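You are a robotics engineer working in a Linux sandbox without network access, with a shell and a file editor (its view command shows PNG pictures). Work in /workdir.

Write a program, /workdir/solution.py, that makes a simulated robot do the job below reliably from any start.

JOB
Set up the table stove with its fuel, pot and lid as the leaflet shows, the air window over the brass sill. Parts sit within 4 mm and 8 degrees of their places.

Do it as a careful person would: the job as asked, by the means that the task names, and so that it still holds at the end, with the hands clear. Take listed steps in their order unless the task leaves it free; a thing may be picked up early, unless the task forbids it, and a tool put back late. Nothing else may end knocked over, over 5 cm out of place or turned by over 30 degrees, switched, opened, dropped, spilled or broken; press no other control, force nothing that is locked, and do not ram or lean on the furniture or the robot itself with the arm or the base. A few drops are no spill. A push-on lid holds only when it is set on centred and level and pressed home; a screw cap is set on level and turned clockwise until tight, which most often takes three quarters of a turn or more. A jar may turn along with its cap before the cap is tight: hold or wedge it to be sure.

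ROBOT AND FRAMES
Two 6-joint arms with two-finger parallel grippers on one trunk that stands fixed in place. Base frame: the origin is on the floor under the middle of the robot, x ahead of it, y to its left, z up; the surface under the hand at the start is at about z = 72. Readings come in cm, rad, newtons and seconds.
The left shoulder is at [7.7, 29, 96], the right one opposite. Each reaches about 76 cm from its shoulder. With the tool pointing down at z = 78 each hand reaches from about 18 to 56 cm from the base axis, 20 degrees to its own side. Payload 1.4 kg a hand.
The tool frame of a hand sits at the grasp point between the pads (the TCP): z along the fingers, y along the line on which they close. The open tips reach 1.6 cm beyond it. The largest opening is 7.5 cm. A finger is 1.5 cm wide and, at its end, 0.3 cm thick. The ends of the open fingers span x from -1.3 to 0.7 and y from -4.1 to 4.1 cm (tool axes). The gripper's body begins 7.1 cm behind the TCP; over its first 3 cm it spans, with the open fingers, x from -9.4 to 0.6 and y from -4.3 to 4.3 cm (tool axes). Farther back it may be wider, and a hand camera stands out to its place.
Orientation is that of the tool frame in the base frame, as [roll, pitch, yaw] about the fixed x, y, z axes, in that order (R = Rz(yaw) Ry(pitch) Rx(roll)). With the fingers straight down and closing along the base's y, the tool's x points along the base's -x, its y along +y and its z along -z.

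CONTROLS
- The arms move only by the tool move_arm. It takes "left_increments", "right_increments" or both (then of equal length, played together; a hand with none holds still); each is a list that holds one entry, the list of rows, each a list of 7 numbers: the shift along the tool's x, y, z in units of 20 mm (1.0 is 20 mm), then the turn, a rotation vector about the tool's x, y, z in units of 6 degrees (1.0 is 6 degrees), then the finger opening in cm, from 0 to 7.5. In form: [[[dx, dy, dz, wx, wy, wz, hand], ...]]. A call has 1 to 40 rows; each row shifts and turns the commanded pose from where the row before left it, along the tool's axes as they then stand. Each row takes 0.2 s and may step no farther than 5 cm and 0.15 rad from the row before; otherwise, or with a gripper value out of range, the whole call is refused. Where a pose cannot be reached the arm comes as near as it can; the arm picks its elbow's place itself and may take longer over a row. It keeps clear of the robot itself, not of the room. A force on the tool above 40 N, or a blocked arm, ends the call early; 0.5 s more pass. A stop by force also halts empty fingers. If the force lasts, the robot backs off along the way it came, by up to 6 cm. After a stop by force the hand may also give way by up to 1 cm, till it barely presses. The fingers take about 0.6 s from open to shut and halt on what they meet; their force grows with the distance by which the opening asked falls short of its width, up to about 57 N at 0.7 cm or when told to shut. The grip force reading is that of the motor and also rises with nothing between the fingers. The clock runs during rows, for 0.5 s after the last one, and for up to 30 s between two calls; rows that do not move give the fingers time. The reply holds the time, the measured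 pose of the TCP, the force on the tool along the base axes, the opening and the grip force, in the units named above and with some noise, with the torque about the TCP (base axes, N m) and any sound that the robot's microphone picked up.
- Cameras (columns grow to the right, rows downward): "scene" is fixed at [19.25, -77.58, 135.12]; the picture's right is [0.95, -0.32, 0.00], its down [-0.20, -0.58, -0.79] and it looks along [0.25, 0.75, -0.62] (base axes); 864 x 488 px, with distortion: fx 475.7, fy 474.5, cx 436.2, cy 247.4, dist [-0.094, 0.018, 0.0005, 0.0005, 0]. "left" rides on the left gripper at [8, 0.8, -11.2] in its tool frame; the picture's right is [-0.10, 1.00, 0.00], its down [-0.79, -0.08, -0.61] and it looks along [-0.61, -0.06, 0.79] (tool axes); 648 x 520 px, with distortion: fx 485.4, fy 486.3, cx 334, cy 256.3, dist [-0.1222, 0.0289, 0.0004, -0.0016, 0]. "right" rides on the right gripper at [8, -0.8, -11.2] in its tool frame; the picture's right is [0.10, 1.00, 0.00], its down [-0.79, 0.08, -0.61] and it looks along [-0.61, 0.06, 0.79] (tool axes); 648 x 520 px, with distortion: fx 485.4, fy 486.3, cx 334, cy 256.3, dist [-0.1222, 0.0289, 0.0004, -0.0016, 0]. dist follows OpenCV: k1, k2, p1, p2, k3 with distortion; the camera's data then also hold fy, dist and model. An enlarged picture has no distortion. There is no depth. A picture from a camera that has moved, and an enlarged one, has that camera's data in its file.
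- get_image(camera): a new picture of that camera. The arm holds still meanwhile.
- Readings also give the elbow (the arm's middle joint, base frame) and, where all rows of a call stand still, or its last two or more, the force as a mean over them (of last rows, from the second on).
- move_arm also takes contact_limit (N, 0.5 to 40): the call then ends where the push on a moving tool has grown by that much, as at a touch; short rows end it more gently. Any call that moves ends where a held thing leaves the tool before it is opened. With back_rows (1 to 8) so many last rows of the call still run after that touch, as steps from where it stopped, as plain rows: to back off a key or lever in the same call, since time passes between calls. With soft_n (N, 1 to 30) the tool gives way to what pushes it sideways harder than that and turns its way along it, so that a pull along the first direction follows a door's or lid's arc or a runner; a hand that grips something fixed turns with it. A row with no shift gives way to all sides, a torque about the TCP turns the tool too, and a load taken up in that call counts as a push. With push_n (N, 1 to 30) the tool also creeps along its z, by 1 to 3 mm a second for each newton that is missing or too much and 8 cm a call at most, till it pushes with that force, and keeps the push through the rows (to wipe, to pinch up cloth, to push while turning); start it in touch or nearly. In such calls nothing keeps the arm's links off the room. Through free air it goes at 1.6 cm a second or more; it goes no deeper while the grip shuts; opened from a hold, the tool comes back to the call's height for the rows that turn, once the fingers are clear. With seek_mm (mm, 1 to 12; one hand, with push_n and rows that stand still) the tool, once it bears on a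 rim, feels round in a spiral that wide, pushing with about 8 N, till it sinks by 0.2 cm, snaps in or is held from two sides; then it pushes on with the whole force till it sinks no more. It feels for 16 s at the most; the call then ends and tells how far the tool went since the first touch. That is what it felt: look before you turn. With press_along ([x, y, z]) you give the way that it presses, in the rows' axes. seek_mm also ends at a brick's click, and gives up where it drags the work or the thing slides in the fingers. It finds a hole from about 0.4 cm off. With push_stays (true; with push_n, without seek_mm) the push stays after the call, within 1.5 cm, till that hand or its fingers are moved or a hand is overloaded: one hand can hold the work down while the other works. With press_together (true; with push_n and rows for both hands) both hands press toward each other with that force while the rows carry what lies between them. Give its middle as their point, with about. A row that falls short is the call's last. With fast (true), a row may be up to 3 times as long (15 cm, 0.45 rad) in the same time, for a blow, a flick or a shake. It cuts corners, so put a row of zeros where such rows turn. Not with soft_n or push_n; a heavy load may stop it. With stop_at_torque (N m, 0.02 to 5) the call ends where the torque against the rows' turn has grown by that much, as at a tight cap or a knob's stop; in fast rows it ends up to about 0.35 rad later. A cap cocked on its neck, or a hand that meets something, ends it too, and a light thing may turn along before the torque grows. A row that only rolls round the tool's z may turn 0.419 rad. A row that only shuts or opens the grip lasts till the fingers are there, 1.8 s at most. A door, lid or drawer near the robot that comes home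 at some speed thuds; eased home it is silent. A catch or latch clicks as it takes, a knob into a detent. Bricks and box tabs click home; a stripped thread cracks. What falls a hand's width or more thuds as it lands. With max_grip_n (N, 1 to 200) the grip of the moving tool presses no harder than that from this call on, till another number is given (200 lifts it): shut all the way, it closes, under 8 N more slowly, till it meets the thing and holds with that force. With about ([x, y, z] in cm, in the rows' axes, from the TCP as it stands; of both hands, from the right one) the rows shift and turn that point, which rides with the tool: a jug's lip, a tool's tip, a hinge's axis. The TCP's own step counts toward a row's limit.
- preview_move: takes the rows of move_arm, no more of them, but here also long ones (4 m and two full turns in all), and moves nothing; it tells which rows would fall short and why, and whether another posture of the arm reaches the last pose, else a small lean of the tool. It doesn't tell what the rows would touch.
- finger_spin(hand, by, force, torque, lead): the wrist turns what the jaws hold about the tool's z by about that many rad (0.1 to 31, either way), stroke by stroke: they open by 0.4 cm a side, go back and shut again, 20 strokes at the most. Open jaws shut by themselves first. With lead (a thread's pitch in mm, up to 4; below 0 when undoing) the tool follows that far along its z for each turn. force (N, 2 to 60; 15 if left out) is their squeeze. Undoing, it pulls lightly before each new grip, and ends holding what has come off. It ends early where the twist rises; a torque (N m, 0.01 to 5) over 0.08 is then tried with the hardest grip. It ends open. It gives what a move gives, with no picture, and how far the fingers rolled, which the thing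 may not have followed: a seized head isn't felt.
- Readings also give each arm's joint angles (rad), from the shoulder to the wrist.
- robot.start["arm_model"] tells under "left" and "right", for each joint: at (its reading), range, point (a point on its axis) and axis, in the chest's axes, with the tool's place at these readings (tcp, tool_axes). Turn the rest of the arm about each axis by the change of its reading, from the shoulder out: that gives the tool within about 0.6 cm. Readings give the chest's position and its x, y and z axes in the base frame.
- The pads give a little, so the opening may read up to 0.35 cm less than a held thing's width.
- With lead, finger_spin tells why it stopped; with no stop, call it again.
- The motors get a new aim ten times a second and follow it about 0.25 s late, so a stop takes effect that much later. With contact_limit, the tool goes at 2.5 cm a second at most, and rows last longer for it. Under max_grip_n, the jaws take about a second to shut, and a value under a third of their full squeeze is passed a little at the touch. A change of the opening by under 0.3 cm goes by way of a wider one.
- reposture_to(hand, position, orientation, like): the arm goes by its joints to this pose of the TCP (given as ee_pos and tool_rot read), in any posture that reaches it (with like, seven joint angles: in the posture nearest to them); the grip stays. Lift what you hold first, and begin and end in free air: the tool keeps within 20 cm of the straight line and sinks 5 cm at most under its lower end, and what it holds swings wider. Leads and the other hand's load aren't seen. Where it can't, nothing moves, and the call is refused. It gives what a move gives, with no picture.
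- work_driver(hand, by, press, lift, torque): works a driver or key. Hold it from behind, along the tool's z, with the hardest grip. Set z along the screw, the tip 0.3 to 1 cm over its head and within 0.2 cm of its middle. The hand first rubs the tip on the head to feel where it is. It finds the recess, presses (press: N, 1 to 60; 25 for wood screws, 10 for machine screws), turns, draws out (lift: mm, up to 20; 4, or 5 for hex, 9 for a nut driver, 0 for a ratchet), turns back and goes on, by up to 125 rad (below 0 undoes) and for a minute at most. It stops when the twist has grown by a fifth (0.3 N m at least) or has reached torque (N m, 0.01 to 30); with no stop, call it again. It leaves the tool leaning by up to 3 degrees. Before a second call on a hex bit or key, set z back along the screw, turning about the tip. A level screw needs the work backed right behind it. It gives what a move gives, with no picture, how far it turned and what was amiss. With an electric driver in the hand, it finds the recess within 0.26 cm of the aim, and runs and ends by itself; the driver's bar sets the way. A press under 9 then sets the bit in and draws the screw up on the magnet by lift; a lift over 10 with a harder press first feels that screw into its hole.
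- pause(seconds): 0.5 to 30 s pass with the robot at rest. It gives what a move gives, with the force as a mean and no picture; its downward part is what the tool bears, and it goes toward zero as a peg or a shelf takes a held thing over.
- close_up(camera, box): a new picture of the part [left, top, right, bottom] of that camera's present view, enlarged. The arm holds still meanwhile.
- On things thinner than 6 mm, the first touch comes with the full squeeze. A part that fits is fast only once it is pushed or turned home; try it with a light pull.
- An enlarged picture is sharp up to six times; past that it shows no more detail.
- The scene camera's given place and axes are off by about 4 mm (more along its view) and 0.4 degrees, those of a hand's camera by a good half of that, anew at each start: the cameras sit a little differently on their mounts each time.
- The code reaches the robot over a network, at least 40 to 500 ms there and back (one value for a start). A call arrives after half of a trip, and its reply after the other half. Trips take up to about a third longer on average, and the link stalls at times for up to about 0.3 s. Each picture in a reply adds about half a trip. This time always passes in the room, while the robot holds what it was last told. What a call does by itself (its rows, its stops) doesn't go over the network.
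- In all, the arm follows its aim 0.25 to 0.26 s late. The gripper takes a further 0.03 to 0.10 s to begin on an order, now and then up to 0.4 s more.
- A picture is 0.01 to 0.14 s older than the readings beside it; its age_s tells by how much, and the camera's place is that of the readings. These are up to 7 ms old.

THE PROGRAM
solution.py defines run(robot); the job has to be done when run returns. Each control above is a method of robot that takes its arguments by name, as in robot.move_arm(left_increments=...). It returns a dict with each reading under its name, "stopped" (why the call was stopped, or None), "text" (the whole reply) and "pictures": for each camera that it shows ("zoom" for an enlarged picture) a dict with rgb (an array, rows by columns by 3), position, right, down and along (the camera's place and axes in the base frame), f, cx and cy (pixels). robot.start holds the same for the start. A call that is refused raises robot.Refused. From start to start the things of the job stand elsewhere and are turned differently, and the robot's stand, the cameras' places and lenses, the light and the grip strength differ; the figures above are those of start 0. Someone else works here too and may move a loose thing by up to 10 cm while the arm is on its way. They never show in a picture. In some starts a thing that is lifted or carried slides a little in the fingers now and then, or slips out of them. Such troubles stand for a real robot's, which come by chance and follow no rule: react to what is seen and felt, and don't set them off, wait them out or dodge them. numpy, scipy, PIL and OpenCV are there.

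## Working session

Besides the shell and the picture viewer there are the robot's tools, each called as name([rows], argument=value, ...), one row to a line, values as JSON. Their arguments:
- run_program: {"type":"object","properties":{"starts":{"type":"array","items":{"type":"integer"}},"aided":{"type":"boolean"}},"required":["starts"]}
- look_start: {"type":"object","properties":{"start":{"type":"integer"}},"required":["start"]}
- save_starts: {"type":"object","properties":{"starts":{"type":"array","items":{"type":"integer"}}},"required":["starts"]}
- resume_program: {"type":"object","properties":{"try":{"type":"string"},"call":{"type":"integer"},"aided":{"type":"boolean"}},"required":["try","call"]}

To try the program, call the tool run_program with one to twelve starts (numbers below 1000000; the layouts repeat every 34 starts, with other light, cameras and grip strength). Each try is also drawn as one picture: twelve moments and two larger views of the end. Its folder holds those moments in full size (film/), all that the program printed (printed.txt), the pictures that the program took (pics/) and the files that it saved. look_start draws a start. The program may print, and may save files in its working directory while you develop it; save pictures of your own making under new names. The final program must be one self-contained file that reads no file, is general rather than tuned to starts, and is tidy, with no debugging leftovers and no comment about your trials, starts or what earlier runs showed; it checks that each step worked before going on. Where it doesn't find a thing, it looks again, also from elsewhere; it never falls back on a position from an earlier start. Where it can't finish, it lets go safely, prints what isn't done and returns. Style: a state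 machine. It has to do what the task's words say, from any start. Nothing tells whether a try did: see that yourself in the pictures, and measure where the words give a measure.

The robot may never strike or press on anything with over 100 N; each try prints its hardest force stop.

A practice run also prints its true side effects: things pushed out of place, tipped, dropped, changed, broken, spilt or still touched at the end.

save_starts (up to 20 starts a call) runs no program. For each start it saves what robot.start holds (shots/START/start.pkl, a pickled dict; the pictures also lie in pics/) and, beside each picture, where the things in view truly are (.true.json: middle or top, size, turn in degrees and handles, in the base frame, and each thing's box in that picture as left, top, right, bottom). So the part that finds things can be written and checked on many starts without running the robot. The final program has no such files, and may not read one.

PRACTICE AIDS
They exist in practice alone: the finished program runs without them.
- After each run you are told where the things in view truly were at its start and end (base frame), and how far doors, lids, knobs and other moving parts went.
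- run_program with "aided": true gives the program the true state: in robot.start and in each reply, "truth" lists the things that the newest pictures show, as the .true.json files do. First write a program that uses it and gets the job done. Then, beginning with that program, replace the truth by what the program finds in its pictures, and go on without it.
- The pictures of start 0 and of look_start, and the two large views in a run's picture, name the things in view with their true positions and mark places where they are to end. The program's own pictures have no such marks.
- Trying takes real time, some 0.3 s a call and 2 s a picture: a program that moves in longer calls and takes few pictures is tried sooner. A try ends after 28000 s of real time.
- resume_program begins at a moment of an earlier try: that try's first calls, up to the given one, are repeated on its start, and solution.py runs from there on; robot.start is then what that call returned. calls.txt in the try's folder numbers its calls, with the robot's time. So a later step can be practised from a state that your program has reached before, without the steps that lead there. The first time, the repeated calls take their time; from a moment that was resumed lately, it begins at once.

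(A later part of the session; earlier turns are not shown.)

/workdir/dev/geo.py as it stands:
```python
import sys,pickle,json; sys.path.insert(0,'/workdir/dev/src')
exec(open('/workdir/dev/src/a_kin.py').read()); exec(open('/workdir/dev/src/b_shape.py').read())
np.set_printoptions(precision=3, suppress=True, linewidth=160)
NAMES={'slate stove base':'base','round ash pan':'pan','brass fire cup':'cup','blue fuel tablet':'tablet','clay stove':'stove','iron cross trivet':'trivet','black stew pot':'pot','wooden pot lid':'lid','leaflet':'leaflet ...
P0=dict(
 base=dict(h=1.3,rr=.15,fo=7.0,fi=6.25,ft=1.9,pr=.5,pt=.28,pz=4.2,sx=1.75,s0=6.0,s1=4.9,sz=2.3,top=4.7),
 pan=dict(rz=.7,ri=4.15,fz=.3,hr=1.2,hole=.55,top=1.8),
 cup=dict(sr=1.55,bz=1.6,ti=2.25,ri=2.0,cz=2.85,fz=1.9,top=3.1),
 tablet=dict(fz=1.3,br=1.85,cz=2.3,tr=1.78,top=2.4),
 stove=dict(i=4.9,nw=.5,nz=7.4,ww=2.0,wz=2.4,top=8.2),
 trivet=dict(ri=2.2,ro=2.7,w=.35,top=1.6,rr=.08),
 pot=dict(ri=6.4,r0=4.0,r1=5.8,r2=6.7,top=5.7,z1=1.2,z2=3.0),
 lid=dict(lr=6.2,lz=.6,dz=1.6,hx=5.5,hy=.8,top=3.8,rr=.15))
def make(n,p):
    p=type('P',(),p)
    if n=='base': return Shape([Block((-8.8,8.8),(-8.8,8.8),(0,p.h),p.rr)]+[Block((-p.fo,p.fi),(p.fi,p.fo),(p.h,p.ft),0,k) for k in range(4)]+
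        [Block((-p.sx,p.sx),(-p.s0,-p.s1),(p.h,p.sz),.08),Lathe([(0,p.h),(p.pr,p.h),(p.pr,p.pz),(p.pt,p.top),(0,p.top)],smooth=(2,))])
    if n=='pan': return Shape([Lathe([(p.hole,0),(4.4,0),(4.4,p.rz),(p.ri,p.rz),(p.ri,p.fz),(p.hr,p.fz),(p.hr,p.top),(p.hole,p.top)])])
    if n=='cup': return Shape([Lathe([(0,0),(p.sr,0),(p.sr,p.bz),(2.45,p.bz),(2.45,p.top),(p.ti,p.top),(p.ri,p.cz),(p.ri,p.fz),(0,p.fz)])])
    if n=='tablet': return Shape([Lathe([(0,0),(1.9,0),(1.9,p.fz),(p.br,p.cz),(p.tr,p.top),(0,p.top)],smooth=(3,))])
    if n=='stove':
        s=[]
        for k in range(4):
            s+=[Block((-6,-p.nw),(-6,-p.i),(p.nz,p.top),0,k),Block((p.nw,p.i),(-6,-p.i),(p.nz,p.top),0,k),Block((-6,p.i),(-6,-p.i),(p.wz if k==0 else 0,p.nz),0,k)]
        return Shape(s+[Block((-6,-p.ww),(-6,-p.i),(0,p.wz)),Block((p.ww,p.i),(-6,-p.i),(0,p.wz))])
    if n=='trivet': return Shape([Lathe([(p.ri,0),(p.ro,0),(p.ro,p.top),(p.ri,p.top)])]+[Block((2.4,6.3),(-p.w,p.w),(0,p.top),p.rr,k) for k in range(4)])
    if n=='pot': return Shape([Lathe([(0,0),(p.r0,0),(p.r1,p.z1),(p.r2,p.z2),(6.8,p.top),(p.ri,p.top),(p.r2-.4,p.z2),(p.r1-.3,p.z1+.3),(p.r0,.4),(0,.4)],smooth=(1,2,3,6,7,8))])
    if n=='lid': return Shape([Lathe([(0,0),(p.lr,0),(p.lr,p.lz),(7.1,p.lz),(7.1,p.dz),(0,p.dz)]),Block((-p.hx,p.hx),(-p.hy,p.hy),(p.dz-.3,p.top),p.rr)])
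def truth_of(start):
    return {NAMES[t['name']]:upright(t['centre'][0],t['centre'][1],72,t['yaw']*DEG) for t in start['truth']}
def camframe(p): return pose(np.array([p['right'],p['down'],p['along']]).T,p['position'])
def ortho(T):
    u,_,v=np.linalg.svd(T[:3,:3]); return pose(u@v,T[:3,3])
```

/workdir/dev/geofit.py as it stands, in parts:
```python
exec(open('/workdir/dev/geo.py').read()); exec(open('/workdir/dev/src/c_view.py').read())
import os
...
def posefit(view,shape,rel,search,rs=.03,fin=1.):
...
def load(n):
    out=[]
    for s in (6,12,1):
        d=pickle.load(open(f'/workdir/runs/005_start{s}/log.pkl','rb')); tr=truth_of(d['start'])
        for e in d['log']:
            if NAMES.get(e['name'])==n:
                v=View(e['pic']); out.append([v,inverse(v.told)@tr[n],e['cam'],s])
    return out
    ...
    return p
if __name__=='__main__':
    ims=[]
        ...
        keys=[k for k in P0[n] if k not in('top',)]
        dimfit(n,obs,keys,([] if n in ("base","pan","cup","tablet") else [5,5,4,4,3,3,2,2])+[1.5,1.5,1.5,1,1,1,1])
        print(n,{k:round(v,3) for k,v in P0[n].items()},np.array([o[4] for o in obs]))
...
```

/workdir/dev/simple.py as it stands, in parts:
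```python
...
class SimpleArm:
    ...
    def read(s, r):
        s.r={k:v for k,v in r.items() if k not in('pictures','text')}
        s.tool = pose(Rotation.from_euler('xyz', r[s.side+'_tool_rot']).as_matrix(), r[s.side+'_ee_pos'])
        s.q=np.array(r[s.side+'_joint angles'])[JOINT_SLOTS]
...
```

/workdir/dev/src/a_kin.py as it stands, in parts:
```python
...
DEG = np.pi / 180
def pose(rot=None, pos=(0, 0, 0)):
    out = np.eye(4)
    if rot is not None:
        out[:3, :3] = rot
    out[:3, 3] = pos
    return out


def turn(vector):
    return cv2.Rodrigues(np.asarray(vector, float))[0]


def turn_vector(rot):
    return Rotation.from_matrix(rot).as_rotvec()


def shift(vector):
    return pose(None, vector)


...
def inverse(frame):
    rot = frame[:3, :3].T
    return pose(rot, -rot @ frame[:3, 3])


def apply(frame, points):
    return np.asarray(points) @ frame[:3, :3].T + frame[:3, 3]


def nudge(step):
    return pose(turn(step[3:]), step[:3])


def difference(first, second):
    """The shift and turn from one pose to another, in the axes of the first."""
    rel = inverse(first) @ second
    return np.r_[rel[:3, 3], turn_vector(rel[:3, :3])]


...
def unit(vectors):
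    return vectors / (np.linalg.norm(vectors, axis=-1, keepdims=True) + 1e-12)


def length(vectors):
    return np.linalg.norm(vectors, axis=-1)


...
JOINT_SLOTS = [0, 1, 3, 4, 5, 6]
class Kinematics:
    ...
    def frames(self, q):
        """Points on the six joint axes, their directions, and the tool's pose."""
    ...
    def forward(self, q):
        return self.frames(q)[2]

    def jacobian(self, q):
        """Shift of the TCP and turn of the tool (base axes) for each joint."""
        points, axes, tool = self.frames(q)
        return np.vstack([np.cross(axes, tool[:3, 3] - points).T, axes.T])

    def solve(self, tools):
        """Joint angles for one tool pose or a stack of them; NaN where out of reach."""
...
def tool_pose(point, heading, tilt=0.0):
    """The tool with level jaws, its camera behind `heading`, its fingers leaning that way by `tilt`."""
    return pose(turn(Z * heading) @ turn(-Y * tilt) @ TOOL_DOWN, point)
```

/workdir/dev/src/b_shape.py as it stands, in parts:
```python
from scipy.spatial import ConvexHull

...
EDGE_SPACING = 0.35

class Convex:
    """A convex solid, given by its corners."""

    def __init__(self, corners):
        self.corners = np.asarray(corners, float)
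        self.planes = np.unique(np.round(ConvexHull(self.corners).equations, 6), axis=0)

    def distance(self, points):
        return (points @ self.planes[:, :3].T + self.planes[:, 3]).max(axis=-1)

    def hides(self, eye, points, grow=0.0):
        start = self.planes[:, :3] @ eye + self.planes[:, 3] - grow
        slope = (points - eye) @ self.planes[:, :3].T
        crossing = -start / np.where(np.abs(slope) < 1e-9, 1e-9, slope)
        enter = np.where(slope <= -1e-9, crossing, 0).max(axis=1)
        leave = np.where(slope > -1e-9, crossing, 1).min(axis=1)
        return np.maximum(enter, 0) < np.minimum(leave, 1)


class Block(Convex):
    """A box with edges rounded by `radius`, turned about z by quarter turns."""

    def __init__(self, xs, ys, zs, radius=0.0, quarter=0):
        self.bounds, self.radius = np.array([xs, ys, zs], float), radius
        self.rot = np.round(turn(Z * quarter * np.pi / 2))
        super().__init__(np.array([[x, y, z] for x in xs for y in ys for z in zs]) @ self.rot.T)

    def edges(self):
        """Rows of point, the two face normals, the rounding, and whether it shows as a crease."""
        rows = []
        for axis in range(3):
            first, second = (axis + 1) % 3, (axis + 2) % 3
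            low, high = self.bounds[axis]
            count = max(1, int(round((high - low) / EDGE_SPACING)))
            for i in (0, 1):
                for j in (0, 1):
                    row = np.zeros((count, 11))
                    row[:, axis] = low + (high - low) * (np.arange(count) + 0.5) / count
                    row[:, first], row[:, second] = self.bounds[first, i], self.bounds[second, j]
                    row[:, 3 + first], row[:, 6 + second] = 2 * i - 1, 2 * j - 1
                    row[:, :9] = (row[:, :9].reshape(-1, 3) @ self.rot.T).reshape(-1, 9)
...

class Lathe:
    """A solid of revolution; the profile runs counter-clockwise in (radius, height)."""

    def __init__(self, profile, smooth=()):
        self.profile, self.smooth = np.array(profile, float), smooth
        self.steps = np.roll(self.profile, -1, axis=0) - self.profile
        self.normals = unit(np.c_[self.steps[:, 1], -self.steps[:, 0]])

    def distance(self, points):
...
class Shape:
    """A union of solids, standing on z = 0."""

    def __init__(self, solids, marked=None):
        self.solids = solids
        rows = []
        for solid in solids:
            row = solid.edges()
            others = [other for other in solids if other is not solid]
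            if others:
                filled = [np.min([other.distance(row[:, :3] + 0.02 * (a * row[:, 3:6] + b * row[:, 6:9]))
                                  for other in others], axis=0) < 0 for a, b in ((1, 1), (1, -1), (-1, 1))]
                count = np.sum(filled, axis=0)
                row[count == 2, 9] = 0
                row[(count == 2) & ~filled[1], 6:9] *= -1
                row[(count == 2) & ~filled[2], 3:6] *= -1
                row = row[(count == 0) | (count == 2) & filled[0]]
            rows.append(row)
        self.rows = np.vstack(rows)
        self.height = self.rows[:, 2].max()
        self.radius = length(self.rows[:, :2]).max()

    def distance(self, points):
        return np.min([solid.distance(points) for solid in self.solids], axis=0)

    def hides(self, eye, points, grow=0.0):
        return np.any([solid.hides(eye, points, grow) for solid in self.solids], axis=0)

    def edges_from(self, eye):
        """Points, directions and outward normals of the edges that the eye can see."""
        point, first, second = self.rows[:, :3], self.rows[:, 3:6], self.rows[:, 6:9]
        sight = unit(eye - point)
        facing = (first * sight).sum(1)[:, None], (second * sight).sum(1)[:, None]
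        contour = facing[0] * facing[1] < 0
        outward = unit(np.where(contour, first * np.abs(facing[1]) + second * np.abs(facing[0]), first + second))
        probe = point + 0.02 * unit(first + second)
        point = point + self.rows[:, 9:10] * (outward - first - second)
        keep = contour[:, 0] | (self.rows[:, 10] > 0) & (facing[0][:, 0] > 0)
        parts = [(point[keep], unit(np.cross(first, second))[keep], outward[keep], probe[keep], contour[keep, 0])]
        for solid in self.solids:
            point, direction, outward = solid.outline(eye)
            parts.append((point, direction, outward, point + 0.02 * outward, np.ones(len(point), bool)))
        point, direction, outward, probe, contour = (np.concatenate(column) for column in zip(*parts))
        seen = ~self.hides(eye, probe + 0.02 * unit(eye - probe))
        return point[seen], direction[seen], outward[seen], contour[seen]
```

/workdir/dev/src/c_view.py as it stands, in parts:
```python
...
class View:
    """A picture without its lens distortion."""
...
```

View /workdir/dev/m.png

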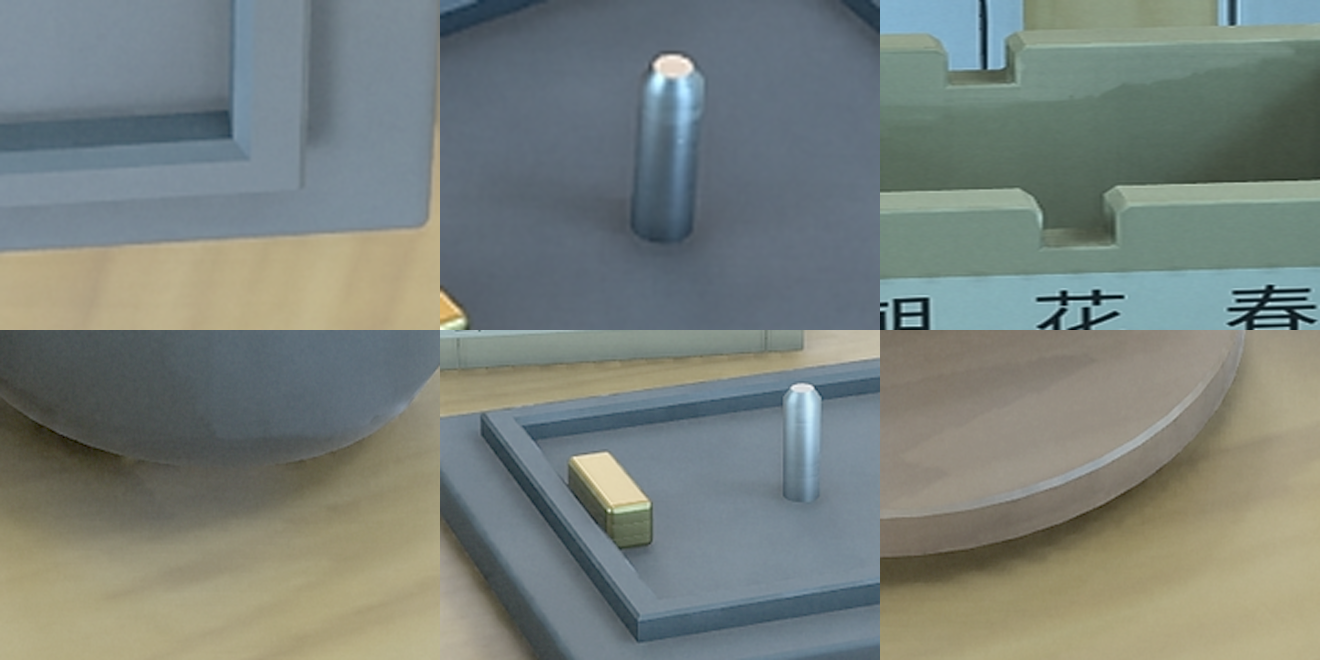

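```bash
cd /workdir; python3 - <<'E'
s=open('dev/src/b_shape.py').read()
a=s.index('class Convex:'); b=s.index('class Lathe:')
s=s[:a]+'''class Convex:
    """A convex solid, given by its corners; its edges are rounded by `radius`."""

    def __init__(self, corners, radius=0.0):
        self.corners, self.radius = np.asarray(corners, float), radius
        self.planes = np.unique(np.round(ConvexHull(self.corners).equations, 6) + 0.0, axis=0)

    def distance(self, points):
        return (points @ self.planes[:, :3].T + self.planes[:, 3]).max(axis=-1)

    def hides(self, eye, points, grow=0.0):
        start = self.planes[:, :3] @ eye + self.planes[:, 3] - grow
        slope = (points - eye) @ self.planes[:, :3].T
        crossing = -start / np.where(np.abs(slope) < 1e-9, 1e-9, slope)
        enter = np.where(slope <= -1e-9, crossing, 0).max(axis=1)
        leave = np.where(slope > -1e-9, crossing, 1).min(axis=1)
        return np.maximum(enter, 0) < np.minimum(leave, 1)

    def edges(self):
        """Rows of point, the two face normals, the rounding, and whether it shows as a crease."""
        on_plane = np.abs(self.corners @ self.planes[:, :3].T + self.planes[:, 3]) < 1e-4
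        rows = []
        for i, j in itertools.combinations(range(len(self.planes)), 2):
            ends = self.corners[on_plane[:, i] & on_plane[:, j]]
            if len(ends) == 2:
                count = max(1, int(round(length(ends[1] - ends[0]) / EDGE_SPACING)))
                rows += [np.r_[ends[0] + (ends[1] - ends[0]) * (k + 0.5) / count,
                               self.planes[i, :3], self.planes[j, :3], self.radius, 1] for k in range(count)]
        return np.array(rows)

    def outline(self, eye):
        return np.zeros((0, 3)), np.zeros((0, 3)), np.zeros((0, 3))


def solid(corners, quarter=0, radius=0.0):
    return Convex(np.array(corners, float) @ np.round(turn(Z * quarter * np.pi / 2)).T, radius)


def block(xs, ys, zs, quarter=0, radius=0.0):
    return solid(list(itertools.product(xs, ys, zs)), quarter, radius)


'''+s[b:]
s=s.replace('from scipy.spatial import ConvexHull','import itertools\nfrom scipy.spatial import ConvexHull')
a=s.index('    def __init__(self, solids, marked=None):'); b=s.index('        self.rows = np.vstack(rows)')
s=s[:a]+'''    def __init__(self, solids):
        self.solids = solids
        rows = []
        for piece in solids:
            row = piece.edges()
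            others = [other for other in solids if other is not piece]
            if others:
                # Where solids meet, an edge is buried, flush, or turned into an inside corner.
                first, second = row[:, 3:6], row[:, 6:9]
                cos = (first * second).sum(1)[:, None]
                past = unit(first - cos * second), unit(second - cos * first)
                filled = [np.min([other.distance(row[:, :3] + 0.02 * way) for other in others], axis=0) < 0
                          for way in (first + second, 0.5 * first - past[1], 0.5 * second - past[0],
                                      past[0] - 0.1 * second, past[1] - 0.1 * first)]
                corner = filled[0] & (filled[1] != filled[2])
                row[corner, 9] = 0
                row[corner & filled[1], 3:6] *= -1
                row[corner & filled[2], 6:9] *= -1
                row = row[corner | ~np.any(filled, axis=0)]
            rows.append(row)
'''+s[b:]
s=s.replace("[solid.distance(points) for solid in self.solids]","[piece.distance(points) for piece in self.solids]").replace("[solid.hides(eye, points, grow) for solid in self.solids]","[piece.hides(eye, points, grow) for piece in self.solids]").replace("for solid in self.solids:\n            point, direction, outward = solid.outline(eye)","for piece in self.solids:\n            point, direction, outward = piece.outline(eye)")
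open('dev/src/b_shape.py','w').write(s)
s=open('dev/geo.py').read()
a=s.index('P0=dict('); b=s.index('def truth_of')
s=s[:a]+'''P0=dict(
 base=dict(h=1.35,rr=.2,fo=7.0,fi=6.1,fc=6.3,cz=1.75,ft=1.95,sx=1.8,s0=6.05,s1=4.85,sz=2.6,top=4.7),
 pan=dict(rz=.75,ri=4.15,fz=.27,hr=1.3,hole=.55,top=1.8),
 cup=dict(sr=1.6,bz=1.75,ti=2.25,ri=2.03,cz=2.9,fz=2.0,top=3.1),
 tablet=dict(fz=1.3,br=1.88,cz=2.3,tr=1.78,top=2.4),
 stove=dict(i=4.8,nw=.43,nc=.6,nz=7.4,ww=2.0,wz=3.0,top=8.2),
 trivet=dict(ri=2.25,rc=2.45,ro=2.9,w=.35,top=1.6,rr=.08),
 pot=dict(ri=6.45,r0=3.8,r1=5.6,r2=6.6,top=5.7,z0=.5,z1=1.2,z2=2.7),
 lid=dict(lz=.8,dz=1.6,tr=7.0,hx=5.5,hy=.7,top=3.8,rr=.1))
def make(n,p):
    p=type('P',(),p)
    if n=='base':
        fr=[(p.fi,p.h),(p.fo,p.h),(p.fo,p.ft),(p.fc,p.ft),(p.fi,p.cz)]
        return Shape([block((-8.8,8.8),(-8.8,8.8),(0,p.h),0,p.rr)]+[solid([(s*o,o,z) for o,z in fr for s in(-1,1)],k) for k in range(4)]+
        [block((-p.sx,p.sx),(-p.s0,-p.s1),(p.h,p.sz),0,.08),Lathe([(0,p.h),(.48,p.h),(.48,4.25),(.28,p.top),(0,p.top)],smooth=(2,))])
    if n=='pan': return Shape([Lathe([(p.hole,0),(4.4,0),(4.4,p.rz),(p.ri,p.rz),(p.ri,p.fz),(p.hr,p.fz),(p.hr,p.top),(p.hole,p.top)])])
    if n=='cup': return Shape([Lathe([(0,0),(p.sr,0),(p.sr,p.bz),(2.45,p.bz),(2.45,p.top),(p.ti,p.top),(p.ri,p.cz),(p.ri,p.fz),(0,p.fz)])])
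    if n=='tablet': return Shape([Lathe([(0,0),(1.9,0),(1.9,p.fz),(p.br,p.cz),(p.tr,p.top),(0,p.top)],smooth=(3,))])
    if n=='stove':
        s=[]
        for k in range(4):
            s+=[solid([(x,y,z) for y in(-6,-p.i) for x,z in((e,p.nz),(e,p.top),(g*p.nc,p.top),(g*p.nw,p.top-p.nc+p.nw),(g*p.nw,p.nz))],k) for e,g in((-6,-1),(p.i,1))]
            s+=[block((-6,p.i),(-6,-p.i),(p.wz if k==0 else 0,p.nz),k)]
        return Shape(s+[block((-6,-p.ww),(-6,-p.i),(0,p.wz)),block((p.ww,p.i),(-6,-p.i),(0,p.wz))])
    if n=='trivet': return Shape([Lathe([(p.ri,0),(p.ro,0),(p.ro,p.top),(p.rc,p.top),(p.ri,p.top-.2)])]+[block((2.6,6.3),(-p.w,p.w),(0,p.top),k,p.rr) for k in range(4)])
    if n=='pot': return Shape([Lathe([(0,0),(2.1,0),(2.1,p.z0),(p.r0,p.z0),(p.r1,p.z1),(p.r2,p.z2),(6.8,p.top),(p.ri,p.top),(p.r2-.35,p.z2+.1),(p.r1-.25,p.z1+.3),(p.r0,.9),(0,.9)],smooth=(3,4,5,8,9,10))])
    if n=='lid': return Shape([Lathe([(0,0),(6.2,0),(6.2,p.lz),(7.1,p.lz),(7.1,p.dz-.1),(p.tr,p.dz),(0,p.dz)],smooth=(4,)),block((-p.hx,p.hx),(-p.hy,p.hy),(p.dz,p.top),0,p.rr)])
'''+s[b:]
open('dev/geo.py','w').write(s)
E
rm dev/dims.json
sed -i 's/(\[\] if n in ("base","pan","cup","tablet") else \[5,5,4,4,3,3,2,2\])+//' dev/geofit.py
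python3 dev/geofit.py base stove trivet pot lid
cat > dev/ana1.py <<'E'
exec(open('/workdir/dev/geofit.py').read().split("if __name__")[0])
SH={n:make(n,p) for n,p in P0.items()}
def finger(sign,w):
    y=w/2
    return Convex([(x,sign*(y+t),z) for x,z,th in((.7,1.6,.3),(-.8,1.6,.3),(-6,-4,1.6),(-9.4,-6.3,2.6),(.7,-6.3,2.6)) for t in(0,th)])
GR=[finger(1,7.5),finger(-1,7.5),block((-9.4,.9),(-6.5,6.5),(-10,-6))]
class Scene:
    def __init__(s,tr,eye_tool=None): s.tr={n:T for n,T in tr.items() if n in SH}; s.mount=eye_tool
    def edges_from(s,eye):
        out=[];ids=[]
        for k,(n,T) in enumerate(s.tr.items()):
            p,d,o,c=SH[n].edges_from(apply(inverse(T),eye)); p=apply(T,p); ok=np.ones(len(p),bool)
            for m,U in s.tr.items():
                if m!=n and length(U[:2,3]-T[:2,3])<30: ok&=~SH[m].hides(apply(inverse(U),eye),apply(inverse(U),p),.2)
            out.append((p[ok],(d@T[:3,:3].T)[ok],(o@T[:3,:3].T)[ok],c[ok])); ids.append(np.full(ok.sum(),k))
        s.ids=np.concatenate(ids)
        return [np.concatenate(c) for c in zip(*out)]
def gmask(v,mount):
    H,W=v.valid.shape; uv=np.stack(np.meshgrid(np.arange(0,W,4),np.arange(0,H,4)),-1); r=np.concatenate([(uv-v.centre)/v.f,np.ones(uv.shape[:2]+(1,))],-1)*40
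    P=apply(mount,r.reshape(-1,3)); m=np.any([g.hides(mount[:3,3],P,.55) for g in GR],0).reshape(uv.shape[:2])
    return cv2.resize(m.astype(np.uint8),(W,H),interpolation=cv2.INTER_NEAREST)>0
if __name__=='__main__':
  for s in (0,3,6):
    d=pickle.load(open(f'/workdir/runs/004_start{s}/log.pkl','rb')); tr=truth_of(d['start']); B=tr['base']
    sc=Scene({n:inverse(B)@T for n,T in tr.items()}); res=[]; fix={}
    for e in d['log']:
        v=View(e['pic']); v.mask=gmask(v,inverse(e['tool'])@v.told); v.valid=v.valid&~v.mask
        C=v.told@fix.get(e['side'],np.eye(4))
        rel,q=posefit(v,sc,inverse(C)@B,30 if e['side'] in fix else 66,.1); rel,q=posefit(v,sc,rel,0,.1,.7)
        C=B@inverse(rel)
        if q>.35: fix[e['side']]=inverse(v.told)@C
        res.append(dict(side=e['side'],C=C,told=v.told,q=e['q'],qc=e['qc'],tool=e['tool'],score=q,r=e['r']))
    print(s,np.array([r['score'] for r in res]).round(2))
    for side in('left','right'):
        D=np.array([difference(r['tool'],r['C']@inverse(r['told'])@r['tool']) for r in res if r['side']==side and r['score']>.35]); D[:,3:]/=DEG
        print(side,D.mean(0),D.std(0))
    pickle.dump(res,open(f'/workdir/dev/cam{s}.pkl','wb'))
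E
time python3 dev/ana1.py
```

```text
base {'h': 1.337, 'rr': 0.214, 'fo': 6.95, 'fi': 6.084, 'fc': 6.256, 'cz': 1.843, 'ft': 2.06, 'sx': 1.816, 's0': 6.078, 's1': 4.837, 'sz': 2.598, 'top': 4.7} [0.64  0.702 0.683 0.672 0.661 0.663 0.644 0.668 0.673]
stove {'i': 4.815, 'nw': 0.423, 'nc': 0.552, 'nz': 7.414, 'ww': 2.026, 'wz': 3.048, 'top': 8.2} [0.673 0.66  0.669 0.682 0.692 0.625 0.643 0.678 0.684]
trivet {'ri': 2.241, 'rc': 2.43, 'ro': 2.881, 'w': 0.363, 'top': 1.6, 'rr': 0.112} [0.8   0.724 0.774 0.654 0.722 0.745 0.761]
pot {'ri': 6.393, 'r0': 3.8, 'r1': 5.776, 'r2': 6.597, 'top': 5.7, 'z0': 0.5, 'z1': 1.267, 'z2': 2.684} [0.771 0.79  0.753 0.743 0.797 0.772 0.733 0.775 0.785]
lid {'lz': 0.764, 'dz': 1.592, 'tr': 7.11, 'hx': 5.505, 'hy': 0.708, 'top': 3.8, 'rr': 0.074} [0.479 0.658 0.629 0.585 0.637 0.616 0.649]
0 [0.43 0.45 0.46 0.48 0.49 0.5  0.49 0.5  0.51 0.48 0.48 0.44 0.48 0.51 0.51 0.47 0.41 0.49 0.5  0.46 0.44 0.45 0.5  0.49 0.48 0.48 0.41 0.49 0.46 0.45 0.42
 0.49 0.39 0.49 0.44 0.47 0.43 0.48 0.51 0.39 0.48 0.45 0.45 0.43 0.42 0.52 0.44 0.45 0.49 0.49 0.44 0.46]
left [-0.02   0.339  0.225 -0.419  0.473 -0.52 ] [0.153 0.157 0.161 0.322 0.339 0.169]
right [-0.35  -0.206  0.103  0.268  0.214  0.231] [0.094 0.146 0.112 0.353 0.207 0.223]
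3 [0.48 0.49 0.5  0.52 0.46 0.44 0.46 0.5  0.48 0.49 0.48 0.48 0.51 0.52 0.48 0.51 0.33 0.52 0.47 0.46 0.35 0.39 0.46 0.45 0.51 0.5  0.53 0.23 0.28 0.33 0.51
 0.16 0.55 0.57 0.46 0.4  0.54 0.49 0.2  0.51 0.48 0.45 0.53 0.52 0.48 0.53 0.5  0.51 0.52 0.23 0.3  0.5 ]
left [ 0.252  0.46   0.221 -0.605  0.847 -0.273] [0.292 0.237 0.137 0.281 0.886 0.171]
right [-0.086  0.389 -0.29  -2.003 -1.848 -1.282] [0.455 0.38  0.194 1.53  2.383 0.453]
6 [0.29 0.5  0.51 0.49 0.49 0.51 0.47 0.5  0.53 0.53 0.47 0.44 0.49 0.46 0.5  0.52 0.51 0.47 0.52 0.52 0.46 0.53 0.49 0.51 0.49 0.52 0.5  0.42 0.43 0.5  0.41
 0.45 0.49 0.49 0.46 0.46 0.26 0.48 0.48 0.44 0.5  0.16 0.24 0.44 0.46 0.42 0.44 0.52 0.49 0.53 0.47 0.41]
left [-0.459 -0.746  0.248 -1.43  -1.069 -0.463] [0.213 0.208 0.124 1.114 0.947 0.32 ]
right [ 0.112  0.051  0.188 -0.095 -0.162  1.521] [0.137 0.149 0.122 0.271 0.287 0.209]
real	1m17.363s
user	1m15.515s
sys	0m1.538s
```

```bash
cd /workdir; cat > dev/ana2.py <<'E'
exec(open('/workdir/dev/geo.py').read())
st=pickle.load(open('/workdir/shots/0/start.pkl','rb'))
KIN={s:Kinematics(st['arm_model'][s],st['chest position']) for s in('left','right')}
def gtorque(k,q,load=0):
    P,A,T=k.frames(q)
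    masses=[((P[1]+P[2])/2,1.4,1),((P[2]+P[3])/2,1.0,2),(P[3]*.3+P[4]*.7,.45,3),(P[4],.4,4),(apply(T,[-4.2,0,-9]),.7,5),(T[:3,3],load,5)]
    return np.array([sum(np.cross(p-P[j],[0,0,-9.81*m])@A[j]/100 for p,m,l in masses if l>=j) for j in range(6)])
if __name__=='__main__':
  for s in (0,3,6):
    R=pickle.load(open(f'/workdir/dev/cam{s}.pkl','rb'))
    for side in('left','right'):
        k=KIN[side]; rr=[r for r in R if r['side']==side]
        rows=[];ys=[]
        for i,r in enumerate(rr):
            if r['score']<.4: continue
            q=k.solve(r['tool']); T=r['tool']; Tt=r['C']@inverse(r['told'])@T
            y=np.r_[Tt[:3,3]-T[:3,3],turn_vector(Tt[:3,:3]@T[:3,:3].T)]; J=k.jacobian(q); g=gtorque(k,q)
            M=np.kron(np.eye(2),T[:3,:3]); sg=np.clip((r['qc']-q)/np.array([.005,.02,.015,.015,.012,.012]),-1,1)
            W=np.eye(6); W[:3,3:]=-np.cross(np.eye(3),T[:3,3]-[48,0,73])
            rows.append(dict(off=J,mount=M,world=W,sag=J*g,back=J*sg,gs=J*np.tanh(g/.05),gain=J*(q-[0,.5,1.3,1,1.57,0]))); ys.append(y)
        ys=np.array(ys); w=np.r_[[1/.04]*3,[1/.002]*3]
        pr=dict(off=.02,mount=np.r_[[.3]*3,[.005]*3],world=np.r_[[.05]*3,.001,.001,.003],sag=.02,back=.02,gs=.02,gain=.02)
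        for names in (['off'],['off','sag'],['off','back'],['off','gs'],['off','gain'],['off','sag','back'],['off','sag','back','gs','gain']):
            nm=names+['mount','world']; A=np.array([np.hstack([r[n] for n in nm]) for r in rows]); P=np.concatenate([np.ones(6)*pr[n] for n in nm])
            Aw=(A*w[:,None]).reshape(-1,A.shape[2]); x=np.linalg.solve(Aw.T@Aw+np.diag(1/P**2),Aw.T@(ys*w).ravel()); res=ys-A@x
            print(s,side,'+'.join(names).ljust(22),(res.std(0)*np.r_[[10]*3,[1/DEG]*3]).round(2))
        for i,n in enumerate(nm[:-1]): print('     ',n,(x[6*i:6*i+6]/(DEG if n!='mount' else np.r_[1,1,1,DEG,DEG,DEG])).round(2))
E
python3 dev/ana2.py
```

```text
0 left off                    [1.02 1.31 1.4  0.27 0.26 0.21]
0 left off+sag                [1.03 1.32 1.36 0.27 0.26 0.19]
0 left off+back               [0.76 1.14 1.29 0.27 0.24 0.17]
0 left off+gs                 [1.03 1.32 1.4  0.26 0.26 0.17]
0 left off+gain               [1.11 1.27 1.11 0.25 0.24 0.19]
0 left off+sag+back           [0.78 1.14 1.29 0.27 0.23 0.16]
0 left off+sag+back+gs+gain   [0.8  1.1  1.05 0.26 0.23 0.17]
      off [ 0.25 -0.01 -0.05 -0.49 -0.05  0.52]
      sag [ 0.    0.17 -0.11  0.77 -0.5   0.06]
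      back [-0.17 -0.1  -0.06 -0.08 -0.13 -0.05]
      gs [ 0.   -0.01 -0.05 -0.2   0.13  1.29]
      gain [-0.81 -0.82  0.67  1.31  0.63 -0.16]
      mount [-0.09  0.21 -0.66 -0.19  0.17 -0.05]
0 right off                    [0.71 1.1  0.97 0.27 0.18 0.26]
0 right off+sag                [0.7  1.08 0.93 0.26 0.18 0.26]
0 right off+back               [0.73 0.98 0.82 0.26 0.16 0.22]
0 right off+gs                 [0.71 1.09 0.96 0.26 0.18 0.25]
0 right off+gain               [0.76 1.01 0.73 0.26 0.17 0.25]
0 right off+sag+back           [0.72 0.97 0.81 0.25 0.15 0.22]
0 right off+sag+back+gs+gain   [0.71 0.96 0.69 0.24 0.16 0.21]
      off [ 0.08  0.08 -0.26 -0.18 -0.06  0.13]
      sag [ 0.    0.06  0.03 -0.46 -0.42  0.04]
      back [-0.11 -0.07 -0.02 -0.01 -0.07 -0.12]
      gs [ 0.    0.08 -0.26  0.27  0.08  0.73]
      gain [-0.51  0.08  0.48  0.08  0.44 -0.06]
      mount [-0.32 -0.13 -0.34  0.19 -0.08  0.02]
3 left off                    [0.86 1.36 1.11 0.29 0.19 0.18]
3 left off+sag                [0.84 1.21 1.06 0.3  0.19 0.18]
3 left off+back               [0.73 1.1  1.05 0.27 0.17 0.11]
3 left off+gs                 [0.79 1.26 1.09 0.3  0.2  0.17]
3 left off+gain               [0.89 1.12 1.   0.28 0.18 0.16]
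3 left off+sag+back           [0.67 0.98 0.96 0.26 0.18 0.12]
3 left off+sag+back+gs+gain   [0.7  0.95 0.78 0.23 0.18 0.14]
      off [ 0.65 -0.82 -1.68 -0.31  0.87  0.71]
      sag [ 0.    0.2   0.81 -1.39  0.43 -0.02]
      back [-0.14 -0.12 -0.1  -0.05 -0.13 -0.03]
      gs [ 0.   -0.82 -1.68  0.21 -0.18 -0.43]
      gain [-0.93 -0.55  0.66  0.   -0.58 -0.17]
      mount [ 0.05  0.15 -0.41  0.31  0.4  -0.05]
3 right off                    [1.44 1.22 1.28 0.32 0.3  0.22]
3 right off+sag                [1.34 1.31 1.16 0.34 0.34 0.22]
3 right off+back               [1.33 1.13 1.26 0.31 0.29 0.17]
3 right off+gs                 [1.4  1.19 1.32 0.32 0.29 0.22]
3 right off+gain               [1.37 1.22 1.23 0.35 0.33 0.2 ]
3 right off+sag+back           [1.27 1.22 1.17 0.33 0.31 0.18]
3 right off+sag+back+gs+gain   [1.28 1.18 1.22 0.33 0.3  0.18]
      off [ 0.19 -0.69  1.84 -3.27 -2.04 -0.89]
      sag [ 0.    0.05 -0.44 -0.03 -0.33  0.05]
      back [-0.08 -0.08 -0.05 -0.08 -0.13  0.01]
      gs [ 0.   -0.69  1.84  0.12  0.12  1.02]
      gain [ 0.02  0.12 -0.29  0.06 -0.26 -0.02]
      mount [-0.18 -0.04 -0.49 -0.2  -0.02 -0.05]
6 left off                    [0.89 1.12 1.01 0.23 0.19 0.19]
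6 left off+sag                [0.84 1.02 0.87 0.25 0.21 0.19]
6 left off+back               [0.62 0.98 0.86 0.22 0.18 0.14]
6 left off+gs                 [0.87 1.07 1.02 0.24 0.2  0.19]
6 left off+gain               [0.76 0.97 0.77 0.23 0.2  0.15]
6 left off+sag+back           [0.59 0.93 0.81 0.24 0.18 0.13]
6 left off+sag+back+gs+gain   [0.59 0.9  0.78 0.22 0.17 0.14]
      off [ 1.25  0.26 -0.05 -1.28  1.74  1.  ]
      sag [ 0.    0.01 -0.04  0.32 -0.13  0.02]
      back [-0.16 -0.02 -0.01 -0.04 -0.11  0.01]
      gs [ 0.    0.26 -0.05  0.02  0.15  0.32]
      gain [-0.66  0.18  0.01 -0.08  0.44 -0.04]
      mount [-0.2  -0.48 -0.18 -0.19 -0.1  -0.03]
6 right off                    [0.65 1.28 0.87 0.27 0.25 0.22]
6 right off+sag                [0.65 1.27 0.83 0.27 0.26 0.22]
6 right off+back               [0.61 0.96 0.85 0.25 0.21 0.15]
6 right off+gs                 [0.65 1.26 0.87 0.27 0.25 0.21]
6 right off+gain               [0.66 1.22 0.8  0.28 0.24 0.19]
6 right off+sag+back           [0.56 0.96 0.84 0.25 0.21 0.15]
6 right off+sag+back+gs+gain   [0.57 0.97 0.78 0.23 0.21 0.15]
      off [-0.23 -0.1  -0.03 -0.11 -0.27  1.19]
      sag [ 0.    0.11 -0.12  0.04 -0.19 -0.01]
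      back [-0.2  -0.1  -0.08 -0.07 -0.14 -0.15]
      gs [ 0.   -0.1  -0.03  0.04  0.04 -0.25]
      gain [-0.14 -0.51  0.29  0.01  0.42  0.01]
      mount [ 0.15 -0.   -0.12  0.02 -0.23  0.07]
```

```bash
cd /workdir; cat > dev/ana3.py <<'E'
exec(open('/workdir/dev/ana2.py').read().split("if __name__")[0])
M={'left':[],'right':[]}
for s in (0,3,6):
    R=pickle.load(open(f'/workdir/dev/cam{s}.pkl','rb'))
    for side in('left','right'):
        k=KIN[side]; E=[];Tq=[];G=[];S=[];prev=None;Q=[]
        for r in R:
            if r['side']!=side: continue
            q=k.solve(r['tool']); J=k.jacobian(q); J[:3]/=100
            w=np.r_[r['r'][side+'_mean force'],r['r'][side+'_torque']]
            E.append(r['qc']-q); Tq.append(-J.T@w); G.append(gtorque(k,q)); S.append(r['qc']-(prev if prev is not None else r['qc'])); prev=r['qc']; Q.append(q-r['q'])
            M[side].append(difference(np.eye(4),inverse(r['tool'])@r['told']))
        E,Tq,G,S=map(np.array,(E,Tq,G,S))
        kp=(E*Tq).sum(0)/(E*E).sum(0); print(s,side,'kp',kp.round(1),'res',((Tq/kp-E).std(0)*1000).round(1),'qdiff',(np.std(Q,0)*1000).round(1))
        out=[]
        for j in range(6):
            m=np.abs(S[:,j])>.08; A=np.c_[np.sign(S[m,j]),np.ones(m.sum())]; x=np.linalg.lstsq(A,E[m,j],rcond=None)[0]
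            out.append('%.1f/%.1f(%.1f)'%(x[0]*1e3,x[1]*1e3,(E[m,j]-A@x).std()*1e3))
        print('    d/bias',*out)
for s in M: print(s,np.mean(M[s],0).round(4).tolist(),np.std(M[s],0))
E
python3 dev/ana3.py
cat > dev/src/d_arm.py <<'E'

# --------------------------------------------------------------------------------------
# One arm: moves in joint space, with the friction and the load's sag led ahead
# --------------------------------------------------------------------------------------

STIFFNESS = np.array([80.0, 80.0, 80.0, 10.0, 10.0, 10.0])
DEAD_BAND = np.array([0.006, 0.026, 0.019, 0.021, 0.016, 0.016])
OPEN = 7.5


class Interrupted(Exception):
    """A move ended before its last row."""


class Arm:
    def __init__(self, robot, side):
        self.robot, self.side = robot, side
        self.kin = Kinematics(robot.start["arm_model"][side], robot.start["chest position"])
        self.read(robot.start)
        self.aim = self.tool.copy()
        self.band, self.bias = DEAD_BAND.copy(), np.zeros(6)
        self.opening, self.mass = OPEN, 0.0

    def read(self, reply):
        self.tool = pose(Rotation.from_euler("xyz", reply[self.side + "_tool_rot"]).as_matrix(),
                         reply[self.side + "_ee_pos"])
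        self.q = self.kin.solve(self.tool)
        if np.isnan(self.q).any():
            self.q = np.array(reply[self.side + "_joint angles"])[JOINT_SLOTS]
        self.width = reply[self.side + "_width"]
        self.reply = reply

    def rest(self, q):
        """The command under which the joints bear no friction at q."""
        return q + self.bias + self.kin.jacobian(q)[2] * 0.0981 * self.mass / STIFFNESS

    def send(self, commands, **options):
        rows = []
        for command in commands:
            goal = self.kin.forward(command)
            step = difference(self.aim, goal)
            count = int(max(length(step[:3]) / 4.5, length(step[3:]) / 0.14)) + 1
            for left in range(count, 0, -1):
                step = difference(self.aim, goal) / left
                self.aim = self.aim @ nudge(step)
                rows.append([*(step[:3] / 2), *(step[3:] / (6 * DEG)), self.opening])
        for first in range(0, len(rows), 40):
            reply = self.robot.move_arm(**{self.side + "_increments": [rows[first:first + 40]]}, **options)
            self.read(reply)
            if reply["stopped"]:
                raise Interrupted(reply["stopped"])

    def follow(self, path, learn=True, relax=True):
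        """Run the joints through `path`, one entry a row."""
        at, way, commands = self.q.copy(), np.zeros(6), []
        for q in path:
            moves = np.abs(q - at) > 0.0004
            way = np.where(moves, np.sign(q - at), way)
            if not commands:
                commands.append(self.rest(at) + way * self.band * 0.8)
            at = np.where(moves, q, at)
            commands.append(self.rest(at) + way * self.band)
        self.send(commands + commands[-1:] * 3 + [self.rest(at)] * relax)
        self.way, self.miss = way, at - self.q
        if learn:
            miss = np.clip(at - self.q, -0.02, 0.02) * np.abs(way)
            self.band = np.clip(self.band + 0.4 * miss * way, 0.3 * DEAD_BAND, 2.5 * DEAD_BAND)
            self.bias += 0.4 * miss
E
cat > dev/explore3.py <<'E'
import pickle
MOUNT={'left':np.array([8,.8,-11.2]),'right':np.array([8,-.8,-11.2])}
def line(a,q,step=.07):
    n=int(np.abs(q-a.q).max()/step)+1
    return [a.q+(q-a.q)*(i+1)/n for i in range(n)]
def run(robot):
    np.set_printoptions(precision=1,suppress=True,linewidth=200)
    rng=np.random.default_rng(1)
    arms={s:Arm(robot,s) for s in ('left','right')}
    truth={t['name']:t for t in robot.start['truth']}; base=np.array(truth['slate stove base']['centre']); log=[]; fing=[]
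    for s,a in arms.items():
        fing.append(dict(side=s,w=a.width,pic=robot.close_up(camera=s,box=[130,110,540,440])['pictures']['zoom']))
    arms['left'].follow(line(arms['left'],arms['left'].kin.solve(tool_pose([26,36,99],0.2,0.1))))
    a=arms['right']; rad=base-a.kin.origin; h=np.arctan2(rad[1],rad[0])
    T=tool_pose([0,0,0],h,.15); T[:3,3]=base-T[:3,:3]@unit(np.array([-.42,0,.9]))*27-T[:3,:3]@MOUNT['right']
    q0=a.kin.solve(T); a.follow(line(a,q0)); print(a.miss*1e3)
    def shot(tag): log.append(dict(tag=tag,way=a.way.copy(),q=a.q.copy(),aim=a.aim.copy(),tool=a.tool,pic=robot.get_image(camera='right')['pictures']['right']))
    for i in range(14):
        q=q0+rng.choice([-1,1],6)*rng.uniform(.004,.03,6)
        a.follow(line(a,q,.01)); m=a.miss
        a.follow(line(a,q0,.01),relax=False); print(m*1e3,a.miss*1e3,(a.tool[:3,3]-T[:3,3])*10); shot('lead')
        a.send([a.rest(a.q)]*2); shot('relax')
    print('band',a.band*1e3,a.bias*1e3)
    for i in range(12):
        U=shift(rng.normal(0,.15,3))@T; q=a.kin.solve(U); out=[]
        for k in range(3):
            a.follow([q]); out.append((a.tool[:3,3]-U[:3,3])*10)
        print('fine',*out)
    for i in range(4):
        for dz in (3,0):
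            U=shift([0,0,dz])@T; P0=a.tool[:3,3].copy()
            a.follow([a.kin.solve(pose(U[:3,:3],P0+(U[:3,3]-P0)*(k+1)/8)) for k in range(8)]); print('vert',dz,(a.tool[:3,3]-U[:3,3])*10)
    r=robot.reposture_to(hand='right',position=list(T[:3,3]),orientation=list(Rotation.from_matrix(T[:3,:3]).as_euler('xyz'))); print(r['text'][-900:]); a.read(r); a.aim=T.copy()
    print(difference(T,a.tool)*10)
    for dz in (3,0):
        U=shift([0,0,dz])@T; P0=a.tool[:3,3].copy()
        a.follow([a.kin.solve(pose(U[:3,:3],P0+(U[:3,3]-P0)*(k+1)/8)) for k in range(8)]); print('vert',dz,(a.tool[:3,3]-U[:3,3])*10)
    for w in (4,1.5):
        a=arms['left']; a.opening=w; a.send([a.rest(a.q)]*4)
        fing.append(dict(side='left',w=a.width,pic=robot.close_up(camera='left',box=[130,110,540,440])['pictures']['zoom']))
    pickle.dump(dict(log=log,fing=fing,start=robot.start),open('log.pkl','wb'))
E
cat dev/src/a_kin.py dev/src/d_arm.py dev/explore3.py > solution.py
```

```text
0 left kp [ 21.8 -19.7  73.9 -35.1   0.5   7.2] res [  8.7  28.9   8.3  27.2 132.6  16.7] qdiff [0.5 1.2 2.1 1.5 0.8 1. ]
    d/bias 5.4/0.1(1.9) 25.7/0.8(4.6) 18.7/-5.3(7.7) 23.0/-1.2(5.6) 19.3/-0.0(2.3) 16.6/0.3(2.7)
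0 right kp [ 16.2 -19.2  77.5 -47.2   0.5   5.5] res [ 12.9  28.   10.9  21.8 151.7  28.8] qdiff [0.6 1.1 1.9 1.6 1.1 1. ]
    d/bias 5.4/-1.7(1.6) 27.3/-2.1(6.3) 18.5/-0.6(5.8) 20.9/-1.1(4.9) 15.8/-0.4(2.2) 14.3/-0.9(2.9)
3 left kp [ 28.6 -22.4  77.4 -28.8   1.1   6.8] res [ 7.4 11.8  7.  41.9 78.8 21.4] qdiff [0.7 0.8 1.6 1.3 0.7 0.9]
    d/bias 6.4/-1.6(2.1) 28.1/-3.4(4.3) 20.6/-5.9(5.7) 23.5/3.5(4.8) 19.3/-1.3(2.8) 12.7/0.2(1.7)
3 right kp [ 25.7 -18.2  81.7  -7.9   0.5   5.8] res [  9.2  22.6   5.8 155.8 233.2  28.2] qdiff [0.7 0.7 1.2 1.1 0.8 0.9]
    d/bias 8.5/-0.3(2.2) 25.2/-2.0(4.5) 20.8/-1.7(3.8) 21.2/-2.7(3.8) 19.3/-0.7(1.6) 18.0/-1.6(2.1)
6 left kp [ 30.2 -14.8  75.  -35.   -0.9   5.4] res [ 6.3 32.2  6.7 28.8 96.9 26.2] qdiff [0.6 0.6 1.1 0.9 1.  0.9]
    d/bias 7.1/-0.8(4.3) 28.7/-1.0(5.1) 22.3/-2.7(5.2) 20.5/-1.4(4.3) 18.0/-0.4(2.1) 13.8/-1.3(4.1)
6 right kp [ 17.  -22.6  81.7 -35.   -0.6   7.7] res [ 11.2  15.2   8.6  32.7 124.6  16.7] qdiff [0.8 0.8 1.2 1.4 0.9 1. ]
    d/bias 5.3/-0.6(2.0) 23.2/-1.6(6.1) 16.9/-1.3(7.9) 17.4/-1.7(5.8) 17.9/-0.5(1.9) 13.4/-0.8(3.2)
left [7.9654, 0.7697, -11.2133, -0.496, -0.5474, 1.6016] [0.049 0.042 0.024 0.002 0.002 0.001]
right [7.9945, -0.7862, -11.0169, -0.5335, -0.4836, 1.4158] [0.044 0.036 0.022 0.001 0.002 0.001]
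```

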